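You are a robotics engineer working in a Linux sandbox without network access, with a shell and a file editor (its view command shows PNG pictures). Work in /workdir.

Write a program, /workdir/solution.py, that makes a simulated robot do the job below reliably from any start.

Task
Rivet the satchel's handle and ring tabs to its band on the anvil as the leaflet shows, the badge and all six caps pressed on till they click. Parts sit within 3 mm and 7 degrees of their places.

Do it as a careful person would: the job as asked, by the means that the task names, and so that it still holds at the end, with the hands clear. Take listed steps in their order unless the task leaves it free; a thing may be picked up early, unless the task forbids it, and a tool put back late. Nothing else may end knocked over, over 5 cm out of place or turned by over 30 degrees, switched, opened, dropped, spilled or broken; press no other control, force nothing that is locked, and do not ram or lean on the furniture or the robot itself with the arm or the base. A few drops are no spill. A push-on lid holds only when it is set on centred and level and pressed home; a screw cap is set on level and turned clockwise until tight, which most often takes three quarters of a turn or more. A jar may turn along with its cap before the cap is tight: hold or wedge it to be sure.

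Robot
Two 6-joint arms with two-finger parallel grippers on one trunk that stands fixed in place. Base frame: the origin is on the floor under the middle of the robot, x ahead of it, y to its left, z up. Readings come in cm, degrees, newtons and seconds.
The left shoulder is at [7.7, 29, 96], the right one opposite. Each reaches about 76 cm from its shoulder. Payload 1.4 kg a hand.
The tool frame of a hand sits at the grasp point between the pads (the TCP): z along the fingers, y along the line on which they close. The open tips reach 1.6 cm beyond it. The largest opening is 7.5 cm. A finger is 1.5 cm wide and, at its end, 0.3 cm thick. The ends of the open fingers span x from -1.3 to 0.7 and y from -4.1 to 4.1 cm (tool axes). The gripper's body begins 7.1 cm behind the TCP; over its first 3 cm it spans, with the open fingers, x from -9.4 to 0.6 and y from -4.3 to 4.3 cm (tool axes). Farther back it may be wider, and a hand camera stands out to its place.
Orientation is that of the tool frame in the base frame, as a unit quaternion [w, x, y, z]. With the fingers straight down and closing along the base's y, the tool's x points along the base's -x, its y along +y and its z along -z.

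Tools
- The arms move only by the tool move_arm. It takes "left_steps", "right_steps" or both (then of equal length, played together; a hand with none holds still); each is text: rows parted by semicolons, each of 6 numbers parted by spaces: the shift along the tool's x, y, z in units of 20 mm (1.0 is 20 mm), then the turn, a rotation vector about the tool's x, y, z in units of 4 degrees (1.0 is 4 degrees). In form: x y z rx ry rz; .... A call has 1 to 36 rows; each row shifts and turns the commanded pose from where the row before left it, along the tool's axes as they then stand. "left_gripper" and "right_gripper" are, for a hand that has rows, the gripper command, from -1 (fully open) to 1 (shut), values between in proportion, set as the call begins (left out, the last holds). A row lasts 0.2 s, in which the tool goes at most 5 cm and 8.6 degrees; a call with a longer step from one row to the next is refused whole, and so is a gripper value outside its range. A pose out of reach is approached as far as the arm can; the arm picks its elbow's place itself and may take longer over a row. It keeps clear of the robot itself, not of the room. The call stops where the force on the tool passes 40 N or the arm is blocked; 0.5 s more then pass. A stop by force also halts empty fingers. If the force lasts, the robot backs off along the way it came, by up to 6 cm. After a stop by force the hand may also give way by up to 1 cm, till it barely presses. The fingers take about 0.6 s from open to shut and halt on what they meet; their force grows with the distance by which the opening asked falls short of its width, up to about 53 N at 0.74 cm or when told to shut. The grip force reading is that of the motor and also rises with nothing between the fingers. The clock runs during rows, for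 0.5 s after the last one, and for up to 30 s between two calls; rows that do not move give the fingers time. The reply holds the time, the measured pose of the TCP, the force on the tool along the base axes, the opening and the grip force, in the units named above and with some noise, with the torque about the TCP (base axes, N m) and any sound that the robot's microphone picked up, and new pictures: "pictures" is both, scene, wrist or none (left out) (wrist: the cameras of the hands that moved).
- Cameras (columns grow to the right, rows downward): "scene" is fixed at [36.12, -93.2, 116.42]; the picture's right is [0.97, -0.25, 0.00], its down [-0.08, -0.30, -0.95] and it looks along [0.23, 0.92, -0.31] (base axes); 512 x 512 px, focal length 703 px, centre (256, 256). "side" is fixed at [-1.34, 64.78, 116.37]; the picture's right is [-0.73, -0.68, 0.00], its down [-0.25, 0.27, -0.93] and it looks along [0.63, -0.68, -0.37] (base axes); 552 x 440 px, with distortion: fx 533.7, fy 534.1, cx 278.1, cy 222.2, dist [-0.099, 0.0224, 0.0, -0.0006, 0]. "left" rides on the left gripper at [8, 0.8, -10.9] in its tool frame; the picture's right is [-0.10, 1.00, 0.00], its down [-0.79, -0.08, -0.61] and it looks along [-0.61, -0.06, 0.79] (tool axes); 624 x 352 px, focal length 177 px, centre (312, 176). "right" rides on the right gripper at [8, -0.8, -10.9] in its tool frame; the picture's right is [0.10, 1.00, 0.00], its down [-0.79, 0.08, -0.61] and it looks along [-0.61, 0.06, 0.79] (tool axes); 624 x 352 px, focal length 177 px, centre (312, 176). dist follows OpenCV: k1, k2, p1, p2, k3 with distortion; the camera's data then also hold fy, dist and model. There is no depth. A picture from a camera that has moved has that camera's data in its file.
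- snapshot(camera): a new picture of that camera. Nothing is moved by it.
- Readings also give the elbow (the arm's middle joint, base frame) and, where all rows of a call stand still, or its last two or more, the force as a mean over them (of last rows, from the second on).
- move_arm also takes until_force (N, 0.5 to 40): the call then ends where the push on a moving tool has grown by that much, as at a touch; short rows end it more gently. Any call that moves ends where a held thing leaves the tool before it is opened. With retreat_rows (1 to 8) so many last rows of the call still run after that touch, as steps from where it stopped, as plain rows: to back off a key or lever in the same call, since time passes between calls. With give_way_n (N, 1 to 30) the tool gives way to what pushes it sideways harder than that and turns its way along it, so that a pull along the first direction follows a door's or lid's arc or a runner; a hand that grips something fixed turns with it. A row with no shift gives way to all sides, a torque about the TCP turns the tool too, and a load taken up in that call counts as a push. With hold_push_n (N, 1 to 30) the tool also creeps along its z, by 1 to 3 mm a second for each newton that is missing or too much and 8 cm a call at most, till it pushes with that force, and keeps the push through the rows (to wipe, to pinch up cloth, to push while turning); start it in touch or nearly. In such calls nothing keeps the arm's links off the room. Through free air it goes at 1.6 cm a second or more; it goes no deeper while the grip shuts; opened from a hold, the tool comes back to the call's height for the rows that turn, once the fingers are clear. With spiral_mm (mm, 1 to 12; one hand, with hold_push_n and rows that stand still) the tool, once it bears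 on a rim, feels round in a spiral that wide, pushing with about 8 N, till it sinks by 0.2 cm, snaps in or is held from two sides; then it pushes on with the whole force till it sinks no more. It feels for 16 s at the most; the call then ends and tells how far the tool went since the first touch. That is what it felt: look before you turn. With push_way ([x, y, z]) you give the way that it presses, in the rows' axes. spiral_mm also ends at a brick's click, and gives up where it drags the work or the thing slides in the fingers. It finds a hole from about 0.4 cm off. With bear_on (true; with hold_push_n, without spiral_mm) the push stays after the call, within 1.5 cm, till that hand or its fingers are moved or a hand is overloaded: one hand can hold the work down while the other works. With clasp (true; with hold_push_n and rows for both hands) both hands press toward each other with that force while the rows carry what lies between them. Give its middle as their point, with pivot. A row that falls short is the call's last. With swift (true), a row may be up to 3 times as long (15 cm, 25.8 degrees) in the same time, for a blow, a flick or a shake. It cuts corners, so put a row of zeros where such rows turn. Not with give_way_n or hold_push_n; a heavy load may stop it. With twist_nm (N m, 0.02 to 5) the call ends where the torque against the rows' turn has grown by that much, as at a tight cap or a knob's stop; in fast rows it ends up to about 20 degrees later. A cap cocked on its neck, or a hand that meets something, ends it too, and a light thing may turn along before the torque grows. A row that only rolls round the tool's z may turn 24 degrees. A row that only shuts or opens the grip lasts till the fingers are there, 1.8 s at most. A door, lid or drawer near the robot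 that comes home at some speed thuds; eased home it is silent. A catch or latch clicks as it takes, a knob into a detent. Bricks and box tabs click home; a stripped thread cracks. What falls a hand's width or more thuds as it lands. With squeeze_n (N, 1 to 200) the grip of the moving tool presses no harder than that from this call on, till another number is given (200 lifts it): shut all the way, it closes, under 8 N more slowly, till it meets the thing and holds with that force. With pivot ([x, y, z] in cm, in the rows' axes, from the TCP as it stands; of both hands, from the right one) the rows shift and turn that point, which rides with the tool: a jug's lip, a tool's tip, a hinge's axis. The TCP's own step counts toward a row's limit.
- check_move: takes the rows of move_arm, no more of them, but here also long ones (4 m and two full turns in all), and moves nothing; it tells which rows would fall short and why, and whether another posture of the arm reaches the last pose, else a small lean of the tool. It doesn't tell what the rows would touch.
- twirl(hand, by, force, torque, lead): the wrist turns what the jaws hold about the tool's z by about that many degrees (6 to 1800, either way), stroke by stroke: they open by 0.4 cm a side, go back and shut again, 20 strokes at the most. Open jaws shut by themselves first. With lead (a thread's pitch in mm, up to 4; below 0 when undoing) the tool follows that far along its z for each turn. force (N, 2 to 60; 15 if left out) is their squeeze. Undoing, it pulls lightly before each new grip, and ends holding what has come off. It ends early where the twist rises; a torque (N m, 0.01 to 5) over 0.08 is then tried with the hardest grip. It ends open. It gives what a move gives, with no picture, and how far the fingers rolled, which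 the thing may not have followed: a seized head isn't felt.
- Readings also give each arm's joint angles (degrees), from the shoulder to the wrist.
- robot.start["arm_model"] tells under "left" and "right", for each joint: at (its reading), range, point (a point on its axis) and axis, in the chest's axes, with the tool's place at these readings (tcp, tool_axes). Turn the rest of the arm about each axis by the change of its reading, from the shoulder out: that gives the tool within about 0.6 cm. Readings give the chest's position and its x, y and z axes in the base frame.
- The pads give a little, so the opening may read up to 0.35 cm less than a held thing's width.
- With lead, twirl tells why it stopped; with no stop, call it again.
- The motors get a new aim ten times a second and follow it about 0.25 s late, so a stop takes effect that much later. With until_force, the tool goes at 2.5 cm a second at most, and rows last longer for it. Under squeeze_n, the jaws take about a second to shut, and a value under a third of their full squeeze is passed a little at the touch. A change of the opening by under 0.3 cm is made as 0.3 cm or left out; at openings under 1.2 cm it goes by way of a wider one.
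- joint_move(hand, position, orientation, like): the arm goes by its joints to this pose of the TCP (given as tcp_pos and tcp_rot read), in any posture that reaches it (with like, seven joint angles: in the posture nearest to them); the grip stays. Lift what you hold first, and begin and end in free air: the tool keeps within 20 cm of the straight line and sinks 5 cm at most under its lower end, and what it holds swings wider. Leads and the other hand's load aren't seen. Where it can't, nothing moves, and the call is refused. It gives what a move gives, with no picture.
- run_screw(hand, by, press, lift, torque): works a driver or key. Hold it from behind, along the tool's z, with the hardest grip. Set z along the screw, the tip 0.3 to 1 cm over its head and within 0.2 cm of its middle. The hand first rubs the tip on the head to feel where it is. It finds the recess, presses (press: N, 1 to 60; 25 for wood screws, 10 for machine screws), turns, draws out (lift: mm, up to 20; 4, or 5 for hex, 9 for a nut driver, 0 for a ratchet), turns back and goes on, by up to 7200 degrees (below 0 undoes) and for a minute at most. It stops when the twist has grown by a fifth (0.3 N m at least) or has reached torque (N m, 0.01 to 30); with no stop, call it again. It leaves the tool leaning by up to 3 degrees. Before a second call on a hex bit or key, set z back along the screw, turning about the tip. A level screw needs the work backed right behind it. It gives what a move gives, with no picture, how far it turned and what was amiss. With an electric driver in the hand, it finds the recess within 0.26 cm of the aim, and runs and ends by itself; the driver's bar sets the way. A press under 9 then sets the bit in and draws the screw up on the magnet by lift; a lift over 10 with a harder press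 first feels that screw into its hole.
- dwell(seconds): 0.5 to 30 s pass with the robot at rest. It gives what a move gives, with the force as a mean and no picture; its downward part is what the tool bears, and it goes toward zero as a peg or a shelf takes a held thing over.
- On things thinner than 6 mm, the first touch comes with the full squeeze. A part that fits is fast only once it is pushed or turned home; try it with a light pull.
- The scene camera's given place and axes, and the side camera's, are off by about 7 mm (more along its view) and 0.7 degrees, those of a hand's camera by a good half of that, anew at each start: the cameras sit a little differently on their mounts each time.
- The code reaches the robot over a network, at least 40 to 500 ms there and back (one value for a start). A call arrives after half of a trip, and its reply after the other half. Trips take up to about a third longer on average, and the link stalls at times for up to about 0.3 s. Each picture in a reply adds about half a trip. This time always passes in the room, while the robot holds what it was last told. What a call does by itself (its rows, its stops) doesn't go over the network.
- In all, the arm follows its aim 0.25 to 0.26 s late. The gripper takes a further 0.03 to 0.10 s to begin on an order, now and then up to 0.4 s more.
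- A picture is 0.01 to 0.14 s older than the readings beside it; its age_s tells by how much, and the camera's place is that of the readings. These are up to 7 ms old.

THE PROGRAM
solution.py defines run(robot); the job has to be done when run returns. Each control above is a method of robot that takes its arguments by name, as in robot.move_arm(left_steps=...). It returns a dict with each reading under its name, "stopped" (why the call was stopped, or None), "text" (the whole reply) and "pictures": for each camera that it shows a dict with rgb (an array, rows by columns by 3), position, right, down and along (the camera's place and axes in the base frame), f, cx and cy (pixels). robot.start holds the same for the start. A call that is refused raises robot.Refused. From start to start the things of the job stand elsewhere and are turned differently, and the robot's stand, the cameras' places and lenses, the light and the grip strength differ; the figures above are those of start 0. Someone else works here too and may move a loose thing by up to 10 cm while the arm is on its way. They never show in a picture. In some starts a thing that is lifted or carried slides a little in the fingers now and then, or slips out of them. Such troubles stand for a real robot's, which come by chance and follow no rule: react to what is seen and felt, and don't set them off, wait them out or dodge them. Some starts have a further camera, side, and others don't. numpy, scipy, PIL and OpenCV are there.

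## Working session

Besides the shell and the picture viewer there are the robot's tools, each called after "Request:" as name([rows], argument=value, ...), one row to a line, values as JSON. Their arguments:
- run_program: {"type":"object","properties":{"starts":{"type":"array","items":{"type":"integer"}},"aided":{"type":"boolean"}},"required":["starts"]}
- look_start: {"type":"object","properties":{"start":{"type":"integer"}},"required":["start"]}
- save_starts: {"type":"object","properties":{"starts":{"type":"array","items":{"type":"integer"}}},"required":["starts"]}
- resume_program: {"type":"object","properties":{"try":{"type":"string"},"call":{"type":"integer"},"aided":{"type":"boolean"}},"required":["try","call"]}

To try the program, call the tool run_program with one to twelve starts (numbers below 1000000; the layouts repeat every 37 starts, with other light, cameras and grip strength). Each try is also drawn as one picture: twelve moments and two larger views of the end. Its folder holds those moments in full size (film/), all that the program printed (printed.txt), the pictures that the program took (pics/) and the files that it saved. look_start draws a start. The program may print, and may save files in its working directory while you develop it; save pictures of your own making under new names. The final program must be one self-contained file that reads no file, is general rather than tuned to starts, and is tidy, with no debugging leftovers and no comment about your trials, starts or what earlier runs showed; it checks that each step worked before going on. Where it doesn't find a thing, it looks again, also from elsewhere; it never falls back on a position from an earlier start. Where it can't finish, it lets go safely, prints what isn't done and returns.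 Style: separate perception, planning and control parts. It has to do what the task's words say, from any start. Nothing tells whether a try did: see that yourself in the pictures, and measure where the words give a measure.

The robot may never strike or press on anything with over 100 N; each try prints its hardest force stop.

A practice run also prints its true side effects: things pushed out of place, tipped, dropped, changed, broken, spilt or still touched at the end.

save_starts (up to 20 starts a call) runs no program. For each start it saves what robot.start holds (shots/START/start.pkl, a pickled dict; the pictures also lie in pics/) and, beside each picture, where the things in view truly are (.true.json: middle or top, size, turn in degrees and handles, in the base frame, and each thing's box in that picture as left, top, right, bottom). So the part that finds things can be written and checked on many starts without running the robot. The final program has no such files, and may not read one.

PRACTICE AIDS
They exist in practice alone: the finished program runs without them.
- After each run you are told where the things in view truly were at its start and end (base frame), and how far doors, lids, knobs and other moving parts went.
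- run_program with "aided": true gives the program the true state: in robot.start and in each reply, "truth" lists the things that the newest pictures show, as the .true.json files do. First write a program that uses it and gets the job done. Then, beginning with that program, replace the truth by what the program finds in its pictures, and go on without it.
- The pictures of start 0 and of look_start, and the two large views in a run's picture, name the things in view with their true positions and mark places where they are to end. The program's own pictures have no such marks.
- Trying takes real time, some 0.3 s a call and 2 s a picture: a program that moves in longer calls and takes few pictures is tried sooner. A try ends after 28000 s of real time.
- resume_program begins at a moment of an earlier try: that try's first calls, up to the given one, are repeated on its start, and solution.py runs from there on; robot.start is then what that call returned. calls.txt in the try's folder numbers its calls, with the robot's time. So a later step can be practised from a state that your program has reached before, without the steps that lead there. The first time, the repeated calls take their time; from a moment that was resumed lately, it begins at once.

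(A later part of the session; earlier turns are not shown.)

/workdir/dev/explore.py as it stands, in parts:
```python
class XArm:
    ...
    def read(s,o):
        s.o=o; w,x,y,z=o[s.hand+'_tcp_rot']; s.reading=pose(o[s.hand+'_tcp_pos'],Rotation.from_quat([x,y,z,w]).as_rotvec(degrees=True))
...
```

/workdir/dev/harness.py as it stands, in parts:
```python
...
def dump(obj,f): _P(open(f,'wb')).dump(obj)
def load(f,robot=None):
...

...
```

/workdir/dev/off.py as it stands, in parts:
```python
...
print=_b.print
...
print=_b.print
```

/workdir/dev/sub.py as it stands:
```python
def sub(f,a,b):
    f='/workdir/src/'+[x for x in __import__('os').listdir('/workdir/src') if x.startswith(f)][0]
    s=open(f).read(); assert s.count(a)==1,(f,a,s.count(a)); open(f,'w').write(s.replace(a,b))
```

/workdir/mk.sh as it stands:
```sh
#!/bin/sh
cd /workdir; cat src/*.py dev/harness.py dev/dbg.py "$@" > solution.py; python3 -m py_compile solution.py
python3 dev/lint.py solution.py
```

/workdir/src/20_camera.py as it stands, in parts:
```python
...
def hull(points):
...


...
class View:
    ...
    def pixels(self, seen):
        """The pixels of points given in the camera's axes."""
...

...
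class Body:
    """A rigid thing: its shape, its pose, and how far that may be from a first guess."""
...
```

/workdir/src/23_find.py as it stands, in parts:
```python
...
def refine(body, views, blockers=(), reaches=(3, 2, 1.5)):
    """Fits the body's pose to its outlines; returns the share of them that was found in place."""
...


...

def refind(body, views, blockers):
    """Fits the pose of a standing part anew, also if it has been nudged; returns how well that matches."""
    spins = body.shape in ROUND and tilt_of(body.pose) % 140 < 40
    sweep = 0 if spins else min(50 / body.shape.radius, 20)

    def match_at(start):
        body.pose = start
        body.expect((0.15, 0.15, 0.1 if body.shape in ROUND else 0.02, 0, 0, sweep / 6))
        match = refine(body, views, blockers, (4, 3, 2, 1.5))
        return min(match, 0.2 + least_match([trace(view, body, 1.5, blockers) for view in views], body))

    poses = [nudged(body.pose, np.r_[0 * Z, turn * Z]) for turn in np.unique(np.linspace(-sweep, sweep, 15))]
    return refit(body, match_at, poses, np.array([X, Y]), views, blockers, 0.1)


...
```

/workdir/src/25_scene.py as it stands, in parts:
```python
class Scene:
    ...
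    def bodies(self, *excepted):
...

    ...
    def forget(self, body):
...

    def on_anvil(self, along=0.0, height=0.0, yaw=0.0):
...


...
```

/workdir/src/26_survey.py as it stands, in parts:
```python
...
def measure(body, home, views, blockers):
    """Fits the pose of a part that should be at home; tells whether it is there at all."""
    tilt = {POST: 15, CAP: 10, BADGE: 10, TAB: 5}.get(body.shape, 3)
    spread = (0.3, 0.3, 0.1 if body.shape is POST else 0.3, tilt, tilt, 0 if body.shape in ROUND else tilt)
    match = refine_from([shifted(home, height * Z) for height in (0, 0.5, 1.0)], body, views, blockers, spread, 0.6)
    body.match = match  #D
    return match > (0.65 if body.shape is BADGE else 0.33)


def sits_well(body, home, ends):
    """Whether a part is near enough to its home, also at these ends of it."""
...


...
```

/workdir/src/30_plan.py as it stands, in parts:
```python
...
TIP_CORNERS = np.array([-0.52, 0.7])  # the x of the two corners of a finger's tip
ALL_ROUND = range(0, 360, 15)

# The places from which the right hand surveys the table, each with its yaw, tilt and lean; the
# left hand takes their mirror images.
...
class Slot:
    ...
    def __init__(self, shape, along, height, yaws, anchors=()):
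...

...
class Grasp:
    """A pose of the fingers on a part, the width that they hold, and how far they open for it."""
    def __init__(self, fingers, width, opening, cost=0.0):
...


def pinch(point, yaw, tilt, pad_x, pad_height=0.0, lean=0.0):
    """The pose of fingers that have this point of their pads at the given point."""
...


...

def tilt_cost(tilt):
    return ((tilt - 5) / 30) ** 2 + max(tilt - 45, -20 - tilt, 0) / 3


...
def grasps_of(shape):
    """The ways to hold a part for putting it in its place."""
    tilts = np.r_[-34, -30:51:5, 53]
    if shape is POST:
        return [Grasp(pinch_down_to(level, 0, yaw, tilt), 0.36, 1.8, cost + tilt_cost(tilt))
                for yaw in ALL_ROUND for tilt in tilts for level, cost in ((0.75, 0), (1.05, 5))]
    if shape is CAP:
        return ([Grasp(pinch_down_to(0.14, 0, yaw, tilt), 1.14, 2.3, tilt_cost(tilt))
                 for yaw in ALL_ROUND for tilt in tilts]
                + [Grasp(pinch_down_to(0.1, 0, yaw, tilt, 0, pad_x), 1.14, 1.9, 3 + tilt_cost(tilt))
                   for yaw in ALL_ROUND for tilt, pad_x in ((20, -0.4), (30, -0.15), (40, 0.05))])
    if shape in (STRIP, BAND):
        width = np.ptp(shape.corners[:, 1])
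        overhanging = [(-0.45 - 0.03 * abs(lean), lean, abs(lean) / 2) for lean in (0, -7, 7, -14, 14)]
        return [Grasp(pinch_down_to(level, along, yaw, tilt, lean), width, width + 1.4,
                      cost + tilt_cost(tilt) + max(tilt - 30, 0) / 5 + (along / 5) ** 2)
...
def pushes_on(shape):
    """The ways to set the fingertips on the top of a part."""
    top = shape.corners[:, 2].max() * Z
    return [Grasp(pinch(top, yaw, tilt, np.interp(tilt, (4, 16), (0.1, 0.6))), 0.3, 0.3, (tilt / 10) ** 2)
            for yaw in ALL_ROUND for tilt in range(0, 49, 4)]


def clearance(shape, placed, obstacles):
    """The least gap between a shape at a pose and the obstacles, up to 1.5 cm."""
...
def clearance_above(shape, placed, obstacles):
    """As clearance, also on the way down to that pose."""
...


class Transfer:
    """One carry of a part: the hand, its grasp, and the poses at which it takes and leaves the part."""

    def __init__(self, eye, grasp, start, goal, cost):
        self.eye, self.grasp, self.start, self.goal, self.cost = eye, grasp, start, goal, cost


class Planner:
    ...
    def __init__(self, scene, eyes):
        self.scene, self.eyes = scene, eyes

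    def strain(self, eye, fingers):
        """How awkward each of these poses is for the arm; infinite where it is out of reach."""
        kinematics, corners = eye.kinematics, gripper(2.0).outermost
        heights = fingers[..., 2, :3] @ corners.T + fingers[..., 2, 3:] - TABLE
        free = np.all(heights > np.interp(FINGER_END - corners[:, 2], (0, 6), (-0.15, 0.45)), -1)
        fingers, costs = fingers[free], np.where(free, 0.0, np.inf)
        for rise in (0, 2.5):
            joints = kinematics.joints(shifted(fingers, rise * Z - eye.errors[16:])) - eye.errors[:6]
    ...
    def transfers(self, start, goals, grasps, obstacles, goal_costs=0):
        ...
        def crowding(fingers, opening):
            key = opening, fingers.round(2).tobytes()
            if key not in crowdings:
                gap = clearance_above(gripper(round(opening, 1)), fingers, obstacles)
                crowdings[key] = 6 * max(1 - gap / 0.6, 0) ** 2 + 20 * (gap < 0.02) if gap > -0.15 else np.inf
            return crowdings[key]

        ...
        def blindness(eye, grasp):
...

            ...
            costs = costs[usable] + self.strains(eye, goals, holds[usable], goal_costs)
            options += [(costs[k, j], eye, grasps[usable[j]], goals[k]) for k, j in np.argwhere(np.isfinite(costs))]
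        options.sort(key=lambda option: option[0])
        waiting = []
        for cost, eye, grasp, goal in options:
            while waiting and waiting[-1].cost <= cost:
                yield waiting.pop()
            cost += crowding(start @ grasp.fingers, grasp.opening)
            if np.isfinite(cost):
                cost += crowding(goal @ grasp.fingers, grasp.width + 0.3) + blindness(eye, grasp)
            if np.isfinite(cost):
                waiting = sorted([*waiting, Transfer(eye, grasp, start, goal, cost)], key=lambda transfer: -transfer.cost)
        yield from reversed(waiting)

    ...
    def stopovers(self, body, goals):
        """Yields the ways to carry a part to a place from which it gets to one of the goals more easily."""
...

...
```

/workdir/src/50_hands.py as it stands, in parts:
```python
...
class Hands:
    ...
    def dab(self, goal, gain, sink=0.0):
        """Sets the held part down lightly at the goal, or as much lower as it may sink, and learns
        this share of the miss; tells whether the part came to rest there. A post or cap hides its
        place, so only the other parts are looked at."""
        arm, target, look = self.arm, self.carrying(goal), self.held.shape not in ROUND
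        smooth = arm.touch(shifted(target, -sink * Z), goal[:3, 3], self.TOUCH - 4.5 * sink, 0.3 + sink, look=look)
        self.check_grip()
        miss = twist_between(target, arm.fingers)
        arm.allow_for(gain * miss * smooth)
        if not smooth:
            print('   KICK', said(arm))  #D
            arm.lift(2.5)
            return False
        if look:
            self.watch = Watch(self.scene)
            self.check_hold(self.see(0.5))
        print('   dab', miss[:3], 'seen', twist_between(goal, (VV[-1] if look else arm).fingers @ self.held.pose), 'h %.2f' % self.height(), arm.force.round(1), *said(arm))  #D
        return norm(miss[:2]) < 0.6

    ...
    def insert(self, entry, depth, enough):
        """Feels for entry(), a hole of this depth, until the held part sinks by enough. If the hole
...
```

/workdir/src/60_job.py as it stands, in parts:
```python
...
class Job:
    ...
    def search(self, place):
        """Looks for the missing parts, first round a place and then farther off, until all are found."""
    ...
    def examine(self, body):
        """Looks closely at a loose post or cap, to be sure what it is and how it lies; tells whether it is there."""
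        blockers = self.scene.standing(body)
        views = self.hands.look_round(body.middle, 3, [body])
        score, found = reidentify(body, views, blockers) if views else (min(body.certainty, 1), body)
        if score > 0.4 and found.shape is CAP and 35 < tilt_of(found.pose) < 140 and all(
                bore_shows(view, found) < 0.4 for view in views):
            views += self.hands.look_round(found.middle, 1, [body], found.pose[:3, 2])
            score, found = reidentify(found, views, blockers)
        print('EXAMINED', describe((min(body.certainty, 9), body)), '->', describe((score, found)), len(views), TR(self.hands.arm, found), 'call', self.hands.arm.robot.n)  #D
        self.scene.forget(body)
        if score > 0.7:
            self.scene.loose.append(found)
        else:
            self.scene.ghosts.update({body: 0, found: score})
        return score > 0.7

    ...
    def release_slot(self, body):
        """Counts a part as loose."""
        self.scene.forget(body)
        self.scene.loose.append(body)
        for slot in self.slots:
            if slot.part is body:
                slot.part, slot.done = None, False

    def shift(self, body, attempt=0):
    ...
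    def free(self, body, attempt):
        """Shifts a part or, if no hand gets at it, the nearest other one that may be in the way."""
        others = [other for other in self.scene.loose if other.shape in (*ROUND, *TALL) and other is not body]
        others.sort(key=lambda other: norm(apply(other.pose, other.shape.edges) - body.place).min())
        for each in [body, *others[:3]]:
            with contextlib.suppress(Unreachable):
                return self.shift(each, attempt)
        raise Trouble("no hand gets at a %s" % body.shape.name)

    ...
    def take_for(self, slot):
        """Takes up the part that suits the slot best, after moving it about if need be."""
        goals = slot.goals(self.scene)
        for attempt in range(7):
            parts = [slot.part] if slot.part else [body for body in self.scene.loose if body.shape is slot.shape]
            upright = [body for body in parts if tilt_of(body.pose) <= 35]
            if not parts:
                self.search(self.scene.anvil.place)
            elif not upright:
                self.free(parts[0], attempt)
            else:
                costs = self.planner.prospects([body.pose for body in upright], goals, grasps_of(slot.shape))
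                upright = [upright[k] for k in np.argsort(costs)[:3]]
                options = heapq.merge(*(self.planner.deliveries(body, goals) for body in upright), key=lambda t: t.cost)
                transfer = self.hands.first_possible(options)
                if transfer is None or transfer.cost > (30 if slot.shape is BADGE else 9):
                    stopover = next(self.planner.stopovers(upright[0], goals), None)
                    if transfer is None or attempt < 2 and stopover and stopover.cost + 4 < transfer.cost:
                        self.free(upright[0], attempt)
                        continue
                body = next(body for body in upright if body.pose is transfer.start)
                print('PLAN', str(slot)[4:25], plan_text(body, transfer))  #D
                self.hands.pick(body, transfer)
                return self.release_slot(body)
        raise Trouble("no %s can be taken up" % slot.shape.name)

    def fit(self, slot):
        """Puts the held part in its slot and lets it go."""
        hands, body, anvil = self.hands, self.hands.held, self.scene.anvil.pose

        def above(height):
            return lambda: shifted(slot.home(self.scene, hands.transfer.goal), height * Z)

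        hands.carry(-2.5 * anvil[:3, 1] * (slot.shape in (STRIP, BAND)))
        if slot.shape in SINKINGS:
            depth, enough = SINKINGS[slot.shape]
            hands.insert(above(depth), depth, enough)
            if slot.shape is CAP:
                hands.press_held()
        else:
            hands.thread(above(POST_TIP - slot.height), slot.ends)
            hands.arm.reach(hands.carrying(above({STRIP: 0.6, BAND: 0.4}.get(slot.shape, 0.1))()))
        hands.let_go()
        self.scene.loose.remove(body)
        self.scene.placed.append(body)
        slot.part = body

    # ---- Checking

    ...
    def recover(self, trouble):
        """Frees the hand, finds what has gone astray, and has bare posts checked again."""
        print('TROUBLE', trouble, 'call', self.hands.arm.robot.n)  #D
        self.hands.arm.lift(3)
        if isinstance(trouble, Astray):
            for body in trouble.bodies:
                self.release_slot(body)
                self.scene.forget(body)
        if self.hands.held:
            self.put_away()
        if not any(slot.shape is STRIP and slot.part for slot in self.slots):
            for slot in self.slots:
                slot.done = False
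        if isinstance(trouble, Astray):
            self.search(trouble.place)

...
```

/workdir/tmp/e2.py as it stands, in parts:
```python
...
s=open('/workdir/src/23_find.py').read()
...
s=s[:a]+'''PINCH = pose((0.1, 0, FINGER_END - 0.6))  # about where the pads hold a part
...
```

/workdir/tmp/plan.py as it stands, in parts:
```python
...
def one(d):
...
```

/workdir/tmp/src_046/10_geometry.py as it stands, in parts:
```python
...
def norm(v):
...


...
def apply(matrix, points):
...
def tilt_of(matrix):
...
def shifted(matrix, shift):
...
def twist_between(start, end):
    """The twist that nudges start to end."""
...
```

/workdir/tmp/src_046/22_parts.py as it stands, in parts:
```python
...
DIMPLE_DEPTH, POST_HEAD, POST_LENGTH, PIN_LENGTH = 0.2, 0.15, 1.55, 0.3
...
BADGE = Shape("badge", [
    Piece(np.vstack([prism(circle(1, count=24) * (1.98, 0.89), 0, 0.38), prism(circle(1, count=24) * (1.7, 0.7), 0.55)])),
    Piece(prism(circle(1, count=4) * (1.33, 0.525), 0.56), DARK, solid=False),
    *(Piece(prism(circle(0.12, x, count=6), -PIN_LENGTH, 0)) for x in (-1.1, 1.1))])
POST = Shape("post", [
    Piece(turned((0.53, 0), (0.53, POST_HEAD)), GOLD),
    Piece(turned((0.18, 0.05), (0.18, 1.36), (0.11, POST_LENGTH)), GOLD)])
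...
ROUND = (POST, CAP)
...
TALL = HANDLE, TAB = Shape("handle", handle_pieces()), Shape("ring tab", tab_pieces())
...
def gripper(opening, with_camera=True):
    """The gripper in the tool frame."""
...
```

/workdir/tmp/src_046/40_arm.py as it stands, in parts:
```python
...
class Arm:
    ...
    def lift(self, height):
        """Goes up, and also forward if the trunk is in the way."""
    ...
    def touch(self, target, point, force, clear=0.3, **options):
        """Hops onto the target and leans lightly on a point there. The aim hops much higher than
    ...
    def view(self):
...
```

View /workdir/tmp/a.png

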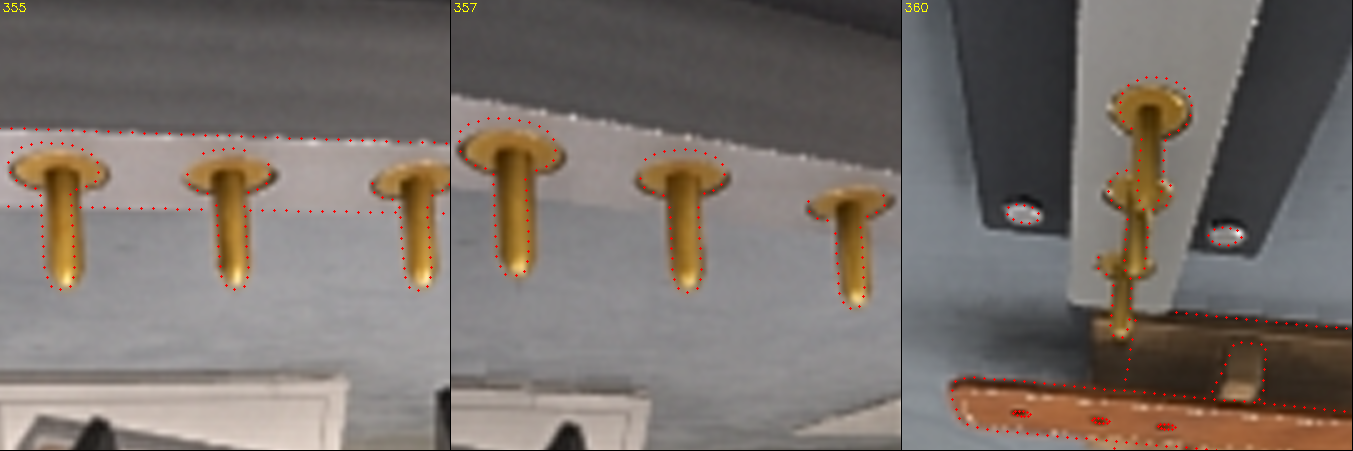

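```bash
cd /workdir && cp -r src tmp/src_047 && cat dev/off.py | head -30; python3 - <<'E'
import sys; sys.path.insert(0,'/workdir/dev')
from sub import sub
sub('20','''        self.berth = None  # where it last stood as a loose part
''','''        self.berth = None  # where it last stood as a loose part
        self.sunk = -np.inf  # the level in its own frame under which a recess hides it
''')
sub('21','''        seen = apply(to_camera, piece.corners)
        if piece.look is None or seen[:, 2].min() < 1.5:
            continue
        order = hull(view.pixels(seen))
        corners, seen = piece.corners[order], seen[order]
''','''        corners = np.maximum(piece.corners, (-np.inf, -np.inf, body.sunk))
        seen = apply(to_camera, corners)
        if piece.look is None or seen[:, 2].min() < 1.5:
            continue
        order = hull(view.pixels(seen))
        corners, seen = corners[order], seen[order]
''')
E
./mk.sh
cat > tmp/pi.py <<'E'
exec(open('/workdir/dev/off.py').read())
import glob,re
Body.sunk=-np.inf
R=[]
for d in sorted(sum((glob.glob('/workdir/runs/'+g) for g in sys.argv[1:]),[])):
    G=collections.defaultdict(list)
    for l in open(d+'/dev.txt'):
        m=re.search(r'RESULT post at (\S+) cm.*?T \[(.*?)\] y-?\d+ t(\d+) call (\d+)',l)
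        if m: G[int(m[4])].append((float(m[1]),int(m[3])))
    ns=sorted(int(f[-8:-4]) for f in glob.glob(d+'/v/*.pkl'))
    for n,L in G.items():
        try: S=[load(d+'/v/%04d.pkl'%k) for k in [k for k in ns if k<=n][-3:]]
        except Exception as e: print(d,n,e); continue
        V=[s['v'] for s in S]; sc=S[-1]['sc']
        posts=[b for b in sc.placed if b.shape is POST]
        for along,tt in L:
            home=sc.on_anvil(along,-DIMPLE_DEPTH); b=min(posts,key=lambda b:norm(b.place-home[:3,3])); row=[]
            for sunk in (-np.inf,0.15,0.2):
                for p in posts: p.sunk=sunk
                b.pose=home; measure(b,home,V,sc.bodies()); t=twist_between(home,b.pose)
                row+=[b.match,norm(t[:2]),t[2],tilt_of(b.pose)]
            b.pose=home
            R.append((d[-11:],n,along,tt,np.array(row)))
_pk.dump(R,open('/workdir/tmp/pi.pkl','wb'))
A=np.array([r[4] for r in R if r[3]<3 and r[4][0]>0.33])
for k in range(3): print(k,'q',np.percentile(A[:,4*k],[1,5,50]),'off',np.percentile(A[:,4*k+1],[50,95,99]),'up',np.percentile(A[:,4*k+2],[1,50,99]),'tilt',np.percentile(A[:,4*k+3],[50,90,95,99,100]))
for r in R:
    if r[3]>=3 or r[4][7]>6 or r[4][4]<0.5 or r[4][5]>0.22: print(*r)
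E
time python3 tmp/pi.py '04[2-7]*'
```

```text
import sys; sys.path.insert(0,'/workdir/dev')
from util import *
for f in sorted(glob.glob('/workdir/src/*.py')): exec(compile(open(f).read(),f,'exec'))
def getviews(run):
    L=loadlog(run); st=L[0][2]; eyes={h:Eye(h,st) for h in('left','right')}
    V=[View(eyes[h],o) for n,k,o in L[1:] for h in o.get('pictures',{}) if h in eyes]
    return L,eyes,V
def truth(k):
    T={}
    for f in glob.glob('/workdir/shots/%d/pics/*.true.json'%(k%37)):
        for t in json.load(open(f))['things']: T[(t['name'],tuple(t['centre']))]=t
    return list(T.values())
def rect(v,T,ea,eb,res,ch=None):
    A,B=np.meshgrid(np.arange(ea[0],ea[1],res)+res/2,np.arange(eb[1],eb[0],-res)-res/2)
    uv=v.project(apply(T,np.dstack([A,B,0*A])))
    return sample(v.raw if ch is None else channel(v.raw/v.white,ch),uv,cv2.INTER_CUBIC),sample(v.clear,uv,cv2.INTER_NEAREST)
S9=[0,1,2,3,4,5,8,14,17,22,28,35]
def draw(v,bodies,s=3,box=None,blockers=(),found=True,reach=2):
    im=zoom(v.raw,s).copy(); U=[]
    for b in bodies:
        for look,P,uv,n in outline_samples(v,b,blockers):
            U.append(uv)
            for p in uv: cv2.circle(im,tuple(((p+.5)*s-.5).round().astype(int)),0 if s<6 else 1,(255,0,0),-1)
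    if box is not None:
        if np.isscalar(box):
            c=np.vstack(U).mean(0) if U else v.project(outer_frame(v,bodies[0])[:3,3]); c=np.clip(c,box,[624-box,352-box]); box=(c[0]-box,c[1]-box,c[0]+box,c[1]+box)
        x0,y0,x1,y1=[int(a)*s for a in box]; im=im[y0:y1,x0:x1]
    return im
def calib(V):
    eyes=list({v.eye:0 for v in V})Traceback (most recent call last):
  File "/workdir/tmp/pi.py", line 7, in <module>
    for l in open(d+'/dev.txt'):
             ~~~~^^^^^^^^^^^^^^
FileNotFoundError: [Errno 2] No such file or directory: '/workdir/runs/044_start31/dev.txt'

real	1m1.849s
user	0m59.129s
sys	0m0.219s
```

```bash
cd /workdir && sed -i "s#    G=collections.defaultdict(list)#    G=collections.defaultdict(list)\n    if not os.path.exists(d+'/dev.txt'): continue#; s#^import glob,re#import glob,re,os#" tmp/pi.py && time python3 tmp/pi.py '04[2-7]*'
```

```text
0 q [0.44 0.54 0.83] off [0.07 0.17 0.24] up [-0.07  0.03  0.17] tilt [2.05 5.14 7.29 9.02 9.63]
1 q [0.5  0.6  0.84] off [0.08 0.16 0.21] up [-0.1  -0.05  0.1 ] tilt [1.59 3.14 3.41 4.14 4.8 ]
2 q [0.46 0.56 0.84] off [0.07 0.17 0.23] up [-0.13 -0.09  0.06] tilt [1.49 2.82 3.34 3.94 5.07]
/042_start0 561 9.6 12 [ 0.86  0.12  0.05 12.52  0.83  0.15  0.02 13.03  0.77  0.14 -0.02 12.27]
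/042_start2 187 12.1 0 [ 0.48  0.05  0.03  0.64  0.41  0.06 -0.05  1.45  0.4   0.05 -0.07  0.16]
/042_start2 271 12.1 0 [ 0.57  0.03 -0.02  0.29  0.46  0.04 -0.06  0.67  0.41  0.05 -0.07  0.85]
042_start21 515 12.1 0 [0.61 0.21 0.1  3.26 0.6  0.25 0.08 3.64 0.59 0.26 0.02 4.52]
042_start21 843 12.1 13 [ 0.66  0.15  0.14  9.75  0.63  0.11  0.07 11.14  0.69  0.11  0.03 10.42]
042_start25 246 12.1 0 [ 0.97  0.24 -0.12  1.23  0.97  0.23 -0.12  0.75  0.94  0.24 -0.12  1.04]
/042_start4 233 12.1 0 [ 0.49  0.28  0.07  7.23  0.61  0.31  0.02  2.15  0.53  0.35 -0.    0.22]
/042_start4 331 -12.1 0 [ 0.43  0.11 -0.02  2.46  0.49  0.11 -0.02  2.77  0.46  0.08 -0.06  3.21]
/042_start4 353 9.6 0 [ 0.48  0.19  0.11  4.96  0.44  0.17  0.02  2.66  0.42  0.22 -0.02  1.91]
/042_start5 272 -12.1 0 [ 0.84  0.11  0.01  5.31  0.78  0.23 -0.09  3.44  0.76  0.22 -0.14  3.4 ]
046_start42 401 12.1 95 [ 0.26  0.11  0.41  6.35  0.25  0.1   0.33  3.7   0.28  0.12  0.53 24.59]
046_start42 401 9.6 97 [ 0.3   0.18  0.76  5.32  0.27  0.23 -0.01  2.05  0.26  0.09  0.65  4.69]
047_start81 406 -9.6 13 [ 0.91  0.15  0.1  11.28  0.91  0.18 -0.01 11.67  0.9   0.18 -0.06 11.35]
047_start99 395 -9.6 95 [ 0.42  0.13  0.39 11.8   0.37  0.1   0.37  9.79  0.38  0.11  0.32  9.28]
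047_start99 434 -9.6 14 [ 0.97  0.26  0.04 13.29  0.73  0.26 -0.03 12.16  0.72  0.28 -0.03 13.37]
047_start99 434 -7.5 14 [0.07 0.43 1.11 8.2  0.07 0.37 1.13 7.72 0.05 0.41 1.12 8.58]
047_start99 541 9.6 0 [ 0.23  0.27  1.04 14.8   0.26  0.14  1.02  4.7   0.25  0.08  1.    3.69]
047_start99 660 7.5 0 [ 0.24  0.87  0.66 13.29  0.25  0.14  0.98  4.83  0.25  0.1   0.98  6.06]
real	2m0.772s
user	1m53.922s
sys	0m0.375s
```

```bash
cd /workdir && grep -nE "^(EXAMINED|STOCK|rivets|ANVIL)" runs/047_start99/dev.txt | cut -c1-420 | head -50
```

```text
11:rivets ['cap [ 53.8 -20.5  74. ] t0 0.97', 'cap [40.9 -7.4 74. ] t0 0.97', 'post [ 44.3 -25.3  74. ] t0 0.97', 'cap [32.8 -4.2 74. ] t0 0.97', 'post [ 48.7 -22.7  74.1] t0 0.95', 'cap [ 50.2 -32.9  74. ] t0 0.95', 'post [64.8 -2.8 74. ] t0 0.94', 'cap [ 57.2 -28.   74. ] t0 0.93', 'cap [ 61.3 -14.4  74. ] t0 0.93', 'post [51.2  2.  74. ] t0 0.85', 'post [ 55.2 -25.   74. ] t0 0.78', 'post [54.7  8.  74. ] t0 0.47'
12:EXAMINED cap [ 53.8 -20.5  74. ] t0 0.97 -> cap [ 53.8 -20.6  74. ] t0 0.99 3 T [54.0, -19.7, 74.5] y-156 t0 call 61
13:EXAMINED cap [40.9 -7.4 74. ] t0 0.97 -> cap [40.8 -7.5 74. ] t0 0.99 3 T [41.0, -6.8, 74.5] y109 t0 call 68
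14:EXAMINED cap [32.8 -4.2 74. ] t0 0.97 -> cap [32.8 -4.4 74.1] t0 0.99 3 T [33.0, -3.7, 74.5] y102 t0 call 76
15:EXAMINED cap [ 50.2 -32.9  74. ] t0 0.95 -> cap [ 50.1 -33.   74.1] t0 0.99 3 T [50.4, -31.9, 74.5] y71 t0 call 83
16:EXAMINED cap [ 57.2 -28.   74. ] t0 0.93 -> cap [ 57.2 -28.   74. ] t0 0.99 3 T [57.3, -27.0, 74.5] y-143 t0 call 90
17:EXAMINED cap [ 61.3 -14.4  74. ] t0 0.93 -> cap [ 61.3 -14.4  74. ] t0 0.98 3 T [61.4, -13.4, 74.5] y14 t0 call 96
18:EXAMINED post [ 55.2 -25.   74. ] t0 0.78 -> post [ 55.1 -25.1  74.1] t0 0.97 3 T [55.3, -24.0, 74.8] y22 t0 call 102
19:EXAMINED post [54.7  8.  74. ] t0 0.47 -> post [54.1  8.6 74. ] t0 0.41 3 T [51.2, 2.5, 74.8] y-7 t0 call 109
20:rivets []
21:ANVIL [57.65 -3.24 74.  ] 44.6 call 109 cpu 68 mem ['180816', '170044']
22:STOCK band(66.8,19.4,76.0) strip(71.5,24.2,76.0) handle(43.5,6.6,74.0) badge(48.4,-2.4,75.4) ring tab(64.3,-9.3,74.0) ring tab(56.1,8.2,74.0) post(44.4,-25.2,74.0) post(48.7,-22.7,74.1) post(64.9,-2.6,74.0) post(51.2,1.9,74.0) cap(53.8,-20.5,74.0) cap(40.9,-7.4,74.0) cap(32.8,-4.2,74.1) cap(50.1,-32.8,74.1) cap(57.1,-28.0,74.0) cap(61.3,-14.3,74.0) post(55.1,-25.0,74.1)
23:rivets ['post [ 71.2 -10.1  74. ] t0 0.79']
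24:EXAMINED post [ 71.2 -10.1  74. ] t0 0.79 -> post [ 71.2 -10.2  74. ] t0 0.76 3 T [71.3, -9.2, 74.8] y166 t0 call 122
25:ANVIL [57.65 -3.24 74.  ] 44.6 call 122 cpu 72 mem ['181888', '170800']
26:STOCK band(66.8,19.4,76.0) strip(71.5,24.2,76.0) handle(43.5,6.6,74.0) badge(48.4,-2.4,75.4) ring tab(64.3,-9.3,74.0) ring tab(56.1,8.2,74.0) post(44.4,-25.2,74.0) post(48.7,-22.7,74.1) post(64.9,-2.6,74.0) post(51.2,1.9,74.0) cap(53.8,-20.5,74.0) cap(40.9,-7.4,74.0) cap(32.8,-4.2,74.1) cap(50.1,-32.8,74.1) cap(57.1,-28.0,74.0) cap(61.3,-14.3,74.0) post(55.1,-25.0,74.1) post(71.2,-10.2,74.0)
235:rivets ['cap [65.5  3.8 77.1] t90 0.49']
236:EXAMINED cap [65.5  3.8 77.1] t90 0.49 -> post [64.6  3.6 76.5] t0 0.73 3 T [64.5, 4.3, 77.2] y40 t0 call 450
237:ANVIL [57.65 -3.24 74.  ] 44.6 call 450 cpu 123 mem ['181888', '172980']
238:STOCK band(66.8,19.4,76.0) handle(43.5,6.6,74.0) badge(48.4,-2.4,75.4) ring tab(64.3,-9.3,74.0) ring tab(56.1,8.2,74.0) cap(53.8,-20.5,74.0) cap(40.9,-7.4,74.0) cap(32.8,-4.2,74.1) cap(50.0,-32.9,74.1) cap(57.1,-28.0,74.0) cap(61.3,-14.2,74.0) strip(36.2,-17.1,75.3) post(64.6,3.6,76.5)
296:rivets []
297:rivets ['post [65.4  1.3 75.3] t106 0.63']
298:EXAMINED post [65.4  1.3 75.3] t106 0.63 -> cap [65.  -0.3 75.4] t90 0.60 3 T [61.4, -13.4, 74.5] y14 t0 call 564
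299:rivets []
300:rivets []
301:rivets []
302:rivets ['cap [47.3 -6.4 74.6] t89 0.61']
303:EXAMINED cap [47.3 -6.4 74.6] t89 0.61 -> post [47.7 -6.3 74. ] t0 0.00 3 T [49.2, -10.5, 77.0] y-145 t105 call 584
304:rivets []
305:rivets []
306:rivets []
307:rivets []
308:rivets []
309:rivets []
310:ANVIL [57.65 -3.24 74.  ] 44.6 call 634 cpu 184 mem ['188924', '169808']
311:STOCK band(66.8,19.4,76.0) handle(43.5,6.6,74.0) badge(48.4,-2.4,75.4) ring tab(64.3,-9.3,74.0) ring tab(56.1,8.2,74.0) cap(53.8,-20.5,74.0) cap(40.9,-7.4,74.0) cap(32.8,-4.2,74.1) cap(50.0,-32.9,74.1) cap(57.1,-28.0,74.0) cap(61.3,-14.2,74.0) strip(36.2,-17.1,75.3) post(64.7,3.4,76.5)
330:rivets []
331:rivets ['post [65.3  1.2 75.4] t106 0.84']
332:EXAMINED post [65.3  1.2 75.4] t106 0.84 -> post [65.7  1.5 75.3] t105 0.45 3 T [66.0, 1.7, 75.1] y49 t109 call 683
333:rivets []
334:rivets []
335:rivets []
336:rivets ['cap [47.5 -6.6 74. ] t0 0.64', 'post [ 50.2 -32.6  74.5] t105 0.58']
337:EXAMINED cap [47.5 -6.6 74. ] t0 0.64 -> post [47.5 -6.4 74.5] t106 0.02 3 T [49.2, -10.5, 77.0] y-145 t105 call 703
338:EXAMINED post [ 50.2 -32.6  74.5] t105 0.58 -> cap [ 50.1 -32.9  74. ] t0 0.98 3 T [50.4, -31.9, 74.5] y71 t0 call 710
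339:rivets ['post [ 50.2 -32.6  74.5] t105 0.58']
340:EXAMINED post [ 50.2 -32.6  74.5] t105 0.58 -> cap [ 50.  -32.8  74. ] t0 0.98 3 T [50.4, -31.9, 74.5] y71 t0 call 717
341:rivets ['post [ 50.2 -32.6  74.5] t105 0.58']
342:EXAMINED post [ 50.2 -32.6  74.5] t105 0.58 -> cap [ 50.1 -32.9  74. ] t0 0.98 3 T [50.4, -31.9, 74.5] y71 t0 call 724
343:rivets []
```

```bash
cd /workdir && sed -n 143,170p runs/047_start99/dev.txt | cut -c1-200; grep -h "RESULT strip" runs/04[2-7]*/dev.txt | cut -c1-150
```

```text
PLAN strip at 0.0 cm from  strip [ 36.2 -16.8  75.2]->[57.6 -3.2 76.6] right cost 5.4 tilt 15->15 az 60->45 at [ 8.7  0.  -0.3]
 seen [-0.07 -0.33  0.02 -0.    0.    0.06] [0.95] T [36.3, -16.4, 75.3] y-120 t0
  belies 224 0.95
 at grasp err [-0.1   0.03 -0.01 -0.12  0.38  0.11] [-0.82 -0.2   0.31]
 shut w 2.77 of 2.78 []
  in hand [ 0.01 -0.   -0.   -0.11  0.02 -0.2 ] w 2.77 T-est [ 0.24  0.75 -0.03] t0/0
  belies 170 0.95
  in hand [0.91] [ 0.01  0.01 -0.03 -0.08 -0.09 -0.01] w 2.77 T-est [0.06 0.83 0.03] t1/0
  in hand [0.96] [ 0.02  0.01 -0.01 -0.08  0.12  0.05] w 2.77 T-est [ 0.03  0.84 -0.01] t1/0
  in hand [0.93] [ 0.03  0.01  0.05 -0.16  0.54  0.11] w 2.77 T-est [-0.01  0.75  0.07] t0/0
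   dab [ 0.11  0.17 -0.06] seen [ 0.16  0.2   0.    0.04 -0.31 -0.12] h 77.97 [-0.5 -0.5  0.9]
    ends [ 0.18  0.15  0.03  0.13  0.2  -0.06]
  in hand [0.87] [ 0.01 -0.    0.02 -0.07  0.24  0.06] w 2.77 T-est [0.02 0.82 0.05] t0/0
   dab [-0.04  0.03 -0.05] seen [-0.05  0.11  0.03 -0.01 -0.41 -0.09] h 78.00 [0.6 0.4 1.4]
    ends [-0.03  0.06  0.07 -0.08  0.11 -0.04]
  in hand [0.81] [-0.14 -0.05 -0.03  0.   -0.03  0.29] w 2.75 T-est [-0.02  0.7  -0.22] t2/0
   dab [-0.27  0.08 -0.17] seen [-0.13  0.1  -0.1   0.04 -0.37 -0.27] h 77.89 [-0.8 -0.   0.3]
    ends [-0.09  0.04 -0.03 -0.15  0.1  -0.16]
  in hand [0.94] [ 0.1   0.02  0.13 -0.1   0.96 -0.08] w 2.75 T-est [ 0.    0.72 -0.01] t1/0
   dab [0.34 0.32 0.01] seen [ 0.32  0.28  0.08  0.01 -0.58  0.24] h 78.05 [0.8 0.4 0.4]
    ends [ 0.28  0.4   0.16  0.37  0.31 -0.01]
  in hand [0.94] [ 0.02 -0.01  0.02 -0.01  0.3   0.04] w 2.75 T-est [0.06 0.74 0.  ] t1/0
   dab [-0.45 -0.06 -0.56] seen [-0.44 -0.19 -0.63 -0.49  0.34  0.04] h 77.38 [-1.  -1.   0.1]
    ends [-0.5  -0.15 -0.74 -0.49 -0.17 -0.51]
  DABS strip right 5
 RESULT strip at 0.0 cm from  q 0.86 [ 0.02  0.04  0.42 -0.03  2.54 -0.44] T [57.6, -2.3, 77.1] y-136 t2 call 333
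RELAY strip [57.6 -3.1 77. ]->[ 36.1 -17.1  75.3] right cost 1.8 tilt 13->15 az 44->60 at [ 7.7  0.  -0.3] tilt 3 -> 0
 seen [-0.03  0.01  0.04 -0.    0.   -0.11] [0.99] T [57.6, -2.3, 77.1] y-136 t2
 RESULT strip at 0.0 cm from  q 0.67 [ 0.15 -0.14 -0.08 -0.32  0.08 -0.77] T [52.4, -1.1, 76.7] y-90 t0 call 800
 RESULT strip at 0.0 cm from  q 0.69 [-0.02  0.06 -0.02  0.08  2.09  0.13] T [52.4, -1.0, 76.7] y-90 t0 call 880
 RESULT strip at 0.0 cm from  q 0.69 [ 0.02  0.02  0.11 -0.19  2.65  0.39] T [37.4, 4.0, 76.7] y-90 t0 call 360
 RESULT strip at 0.0 cm from  q 0.73 [ 0.02 -0.08  0.04 -0.38  2.24 -0.39] T [47.4, 8.9, 76.7] y-90 t0 call 480
 RESULT strip at 0.0 cm from  q 0.68 [ 0.06 -0.23  0.05 -2.19 -2.13 -0.22] T [57.7, -2.4, 76.7] y-136 t0 call 524
 RESULT strip at 0.0 cm from  q 0.88 [ 0.05  0.1  -0.05 -0.1   0.89  0.06] T [47.4, 9.1, 76.7] y-90 t0 call 290
 RESULT strip at 0.0 cm from  q 0.83 [-0.    0.09 -0.05  0.24  0.47  0.05] T [47.5, -5.9, 76.7] y-90 t0 call 447
 RESULT strip at 0.0 cm from  q 0.76 [-0.29 -0.15  0.15 -0.57  3.52 -0.71] T [57.6, 4.0, 76.7] y-90 t0 call 240
 RESULT strip at 0.0 cm from  q 0.76 [-0.17 -0.15  0.12 -0.1   3.37 -0.16] T [57.4, 3.9, 76.7] y-90 t0 call 303
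 RESULT strip at 0.0 cm from  q 0.82 [ 0.01 -0.05 -0.01 -0.09  2.72  0.1 ] T [42.4, 13.9, 76.7] y-90 t0 call 879
 RESULT strip at 0.0 cm from  q 0.78 [ 0.08 -0.16 -0.05 -0.14  2.43 -0.21] T [47.5, 8.9, 76.7] y-90 t0 call 404
 RESULT strip at 0.0 cm from  q 0.77 [-0.14 -0.08  0.17  0.31  2.88  0.42] T [42.4, -6.0, 76.7] y-90 t0 call 257
 RESULT strip at 0.0 cm from  q 0.92 [ 0.01  0.01 -0.04 -0.3   0.15 -0.23] T [42.4, 4.0, 76.7] y-90 t0 call 277
 RESULT strip at 0.0 cm from  q 0.76 [ 0.07  0.03  0.07 -0.1   2.2   0.16] T [47.5, 8.9, 76.7] y-90 t0 call 266
 RESULT strip at 0.0 cm from  q 0.76 [ 0.05 -0.04  0.08 -0.32  1.55  0.01] T [42.5, 13.9, 76.7] y-90 t0 call 385
 RESULT strip at 0.0 cm from  q 0.86 [-0.04  0.    0.01 -0.17  2.13  0.17] T [47.4, 9.0, 76.7] y-90 t0 call 353
 RESULT strip at 0.0 cm from  q 0.90 [ 0.06 -0.09 -0.03 -0.09 -0.56  0.22] T [52.5, -1.1, 76.7] y-90 t0 call 356
 RESULT strip at 0.0 cm from  q 0.84 [ 0.09  0.04  0.04 -0.06  1.72 -0.07] T [47.6, 9.0, 76.7] y-90 t0 call 496
 RESULT strip at 0.0 cm from  q 0.89 [-0.    0.01  0.11 -0.02  2.47 -0.12] T [42.4, 13.9, 76.7] y-90 t0 call 485
 RESULT strip at 0.0 cm from  q 0.82 [ 0.02  0.08  0.11 -0.26  2.71 -0.19] T [47.4, 3.9, 76.7] y-90 t0 call 362
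 RESULT strip at 0.0 cm from  q 0.73 [ 0.11 -0.18 -0.03  0.64  1.35 -1.07] T [57.6, -2.4, 76.7] y-135 t0 call 430
 RESULT strip at 0.0 cm from  q 0.87 [ 0.02 -0.1   0.02  0.08  0.11 -0.07] T [52.5, -1.1, 76.7] y-90 t0 call 393
 RESULT strip at 0.0 cm from  q 0.81 [ 0.09 -0.1   0.02 -0.07  2.28  0.05] T [52.6, 8.9, 76.7] y90 t0 call 464
 RESULT strip at 0.0 cm from  q 0.90 [ 0.02  0.05  0.02 -0.08  2.01  0.01] T [42.5, 14.1, 76.7] y-90 t0 call 548
 RESULT strip at 0.0 cm from  q 0.86 [ 0.02  0.04  0.42 -0.03  2.54 -0.44] T [57.6, -2.3, 77.1] y-136 t2 call 333
```

```bash
cd /workdir && python3 - <<'E'
import sys; sys.path.insert(0,'/workdir/dev')
from sub import sub
# --- planning
sub('30','''                gap = clearance_above(gripper(round(opening, 1)), fingers, obstacles)
                crowdings[key] = 6 * max(1 - gap / 0.6, 0) ** 2 + 20 * (gap < 0.02) if gap > -0.15 else np.inf
''','''                crowdings[key] = crowding_at(fingers, opening, obstacles) + self.bad_luck(fingers)
''')
sub('30','''class Transfer:
''','''def crowding_at(fingers, opening, obstacles):
    """The cost of bringing the fingers down to a pose among obstacles. They may end close above
    what the part lies on, but need room at their sides."""
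    hand = gripper(round(opening, 1))
    last = clearance(hand, fingers, obstacles)
    if last < -0.15:
        return np.inf
    beside = min(clearance(hand, shifted(fingers, rise * Z), obstacles) for rise in (0.5, 1.5, 3))
    cost = 12 * max(1 - beside / 0.65, 0) ** 2 + 3 * max(1 - last / 0.3, 0) ** 2 + 20 * (min(last, beside) < 0.02)
    return cost if beside > -0.15 else np.inf


class Transfer:
''')
sub('30','''        self.scene, self.eyes = scene, eyes

''','''        self.scene, self.eyes = scene, eyes
        self.mishaps = []  # the poses of the fingers at which something has gone wrong

    def bad_luck(self, fingers):
        """The cost of coming back to where something has gone wrong, turned in the same way."""
        twists = [twist_between(mishap, fingers) for mishap in self.mishaps]
        return 4 * sum(norm(twist[:2]) < 2 and abs(twist[2]) < 4 and norm(twist[3:]) < 20 for twist in twists)

''')
sub('30','''    """The ways to set the fingertips on the top of a part."""
    top = shape.corners[:, 2].max() * Z
    return [Grasp(pinch(top, yaw, tilt, np.interp(tilt, (4, 16), (0.1, 0.6))), 0.3, 0.3, (tilt / 10) ** 2)
            for yaw in ALL_ROUND for tilt in range(0, 49, 4)]
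''','''    """The ways to set the fingertips on the top of a part."""
    top = shape.corners[:, 2].max() * Z
    return [Grasp(pinch(top, yaw, tilt, 0.6), 0.3, 0.3, ((tilt - PRESSING_TILT) / 5) ** 2)
            for yaw in ALL_ROUND for tilt in range(6, 49, 3)]
''')
sub('30','''ALL_ROUND = range(0, 360, 15)
''','''ALL_ROUND = range(0, 360, 15)
PRESSING_TILT = 12  # puts the wrist above the fingertips, so that it does not kick aside when a part gives
''')
sub('30','''def tilt_cost(tilt):
    return ((tilt - 5) / 30) ** 2 + max(tilt - 45, -20 - tilt, 0) / 3
''','''def tilt_cost(tilt, best=5):
    return ((tilt - best) / 30) ** 2 + max(tilt - 45, -20 - tilt, 0) / 3
''')
sub('30','''1.14, 2.3, tilt_cost(tilt))''','''1.14, 2.3, tilt_cost(tilt, PRESSING_TILT))''')
sub('30','''    def __init__(self, eye, grasp, start, goal, cost):
        self.eye, self.grasp, self.start, self.goal, self.cost = eye, grasp, start, goal, cost
''','''    def __init__(self, eye, grasp, start, goal, cost, crowding):
        self.eye, self.grasp, self.start, self.goal = eye, grasp, start, goal
        self.cost, self.crowding = cost + crowding, crowding  # in all, and of the obstacles at the goal
''')
sub('30','''            if np.isfinite(cost):
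                cost += crowding(goal @ grasp.fingers, grasp.width + 0.3) + blindness(eye, grasp)
            if np.isfinite(cost):
                waiting = sorted([*waiting, Transfer(eye, grasp, start, goal, cost)], key=lambda transfer: -transfer.cost)
''','''            at_goal = crowding(goal @ grasp.fingers, grasp.width + 0.3) if np.isfinite(cost) else np.inf
            if np.isfinite(at_goal):
                waiting.append(Transfer(eye, grasp, start, goal, cost + blindness(eye, grasp), at_goal))
                waiting.sort(key=lambda transfer: -transfer.cost)
''')
# --- perception
sub('23','''        match = refine(body, views, blockers, (4, 3, 2, 1.5))
        return min(match''','''        match = refine(body, views, blockers, (4, 3, 2, 1.5)) * (not doubles(body, blockers))
        return min(match''')
sub('23','''def refind(body, views, blockers):
''','''def doubles(body, others):
    """Whether a post or cap has been fitted onto another one."""
    return body.shape in ROUND and any(
        other is not body and other.shape in ROUND and norm(other.middle - body.middle) < 0.7 for other in others)


def refind(body, views, blockers):
''')
sub('26','''    return match > (0.65 if body.shape is BADGE else 0.33)
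''','''    doubtful = body.shape is BADGE or body.shape is POST and not sits_well(body, home, [0 * Z])
    return match > (0.62 if body.shape is BADGE else 0.5 if doubtful else 0.33)
''')
# --- control
sub('50','''        smooth = arm.touch(shifted(target, -sink * Z), goal[:3, 3], self.TOUCH - 4.5 * sink, 0.3 + sink, look=look)
''','''        bearing = apply(goal, self.transfer.grasp.point_in_part * (self.held.shape.radius > 5))
        smooth = arm.touch(shifted(target, -sink * Z), bearing, self.TOUCH - 4.5 * sink, 0.3 + sink, look=look)
''')
sub('60','''        self.scene.forget(body)
        if score > 0.7:
''','''        self.scene.forget(body)
        score *= not doubles(found, blockers)
        if score > 0.7:
''')
sub('60','''        self.scene.loose.append(body)
        for slot in self.slots:
            if slot.part is body:
''','''        self.scene.loose.append(body)
        body.sunk = -np.inf
        for slot in self.slots:
            if slot.part is body:
''')
sub('60','''        slot.part = body

''','''        slot.part, body.sunk = body, POST_HEAD if body.shape is POST else -np.inf

''')
sub('60','''        """Shifts a part or, if no hand gets at it, the nearest other one that may be in the way."""
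        others = [other for other in self.scene.loose if other.shape in (*ROUND, *TALL) and other is not body]
        others.sort(key=lambda other: norm(apply(other.pose, other.shape.edges) - body.place).min())
        for each in [body, *others[:3]]:
''','''        """Shifts a part or, if no hand gets at it, the nearest other one that may be in the way."""
        gaps = {other: norm(apply(other.pose, other.shape.edges) - body.place).min()
                for other in self.scene.loose if other.shape in (*ROUND, *TALL) and other is not body}
        for each in [body, *sorted((other for other in gaps if gaps[other] < 7), key=gaps.get)]:
''')
sub('60','''                if transfer is None or transfer.cost > (30 if slot.shape is BADGE else 9):
                    stopover = next(self.planner.stopovers(upright[0], goals), None)
                    if transfer is None or attempt < 2 and stopover and stopover.cost + 4 < transfer.cost:
                        self.free(upright[0], attempt)
                        continue
''','''                cost = transfer.cost - transfer.crowding if transfer else np.inf
                if cost > (30 if slot.shape is BADGE else 9):
                    stopover = next(self.planner.stopovers(upright[0], goals), None)
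                    if transfer is None or attempt < 2 and stopover and stopover.cost + 4 < cost:
                        self.free(upright[0], attempt)
                        continue
''')
sub('60','''        self.hands.arm.lift(3)
        if isinstance(trouble, Astray):
            for body in trouble.bodies:
''','''        self.planner.mishaps.append(self.hands.arm.fingers)
        self.hands.arm.lift(3)
        if isinstance(trouble, Astray):
            for body in trouble.bodies:
''')
E
grep -n "Transfer(" src/*.py; cat tmp/plan.py
```

```text
src/30_plan.py:254:                waiting.append(Transfer(eye, grasp, start, goal, cost + blindness(eye, grasp), at_goal))
exec(open('/workdir/dev/off.py').read())
import sys,time
from multiprocessing import Pool
def one(d):
    S=load(d+'/survey.pkl'); sc=S['sc']; eyes=list({v.eye:0 for v in S['V']}); P=Planner(sc,eyes); slots=[s for st in leaflet_steps() for s in st]; o=[]
    for b in sc.loose:
        goals=[g for s in slots if s.shape is b.shape for g in s.goals(sc)]
        if tilt_of(b.pose)>35: t=next(P.rightings(b,5),None); k='R'
        else:
            t=next(P.deliveries(b,goals),None); k='D'
            if t is None or t.cost>9:
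                c=t and round(t.cost); t=next(P.stopovers(b,goals),None); k='D%s S'%c
        if t is None or t.cost>9 or 'S' in k: o.append('%s(%.0f,%.0f) %s%s'%(b.shape.name,*b.place[:2],k,t and round(t.cost)))
    for s in slots:
        if s.shape in ROUND:
            c=P.prospects([pose((35,-15,74)),pose((35,15,74))],s.goals(sc),grasps_of(s.shape)).min()
            if c>4: o.append('slot %s %.1f: %.0f'%(s.shape.name,s.along,c))
    return d.split('_')[1]+': '+'; '.join(o)
with Pool(2) as p:
    for l in p.imap(one,[d for a in sys.argv[1:] for d in sorted(glob.glob('/workdir/runs/'+a))]): print(l)
```

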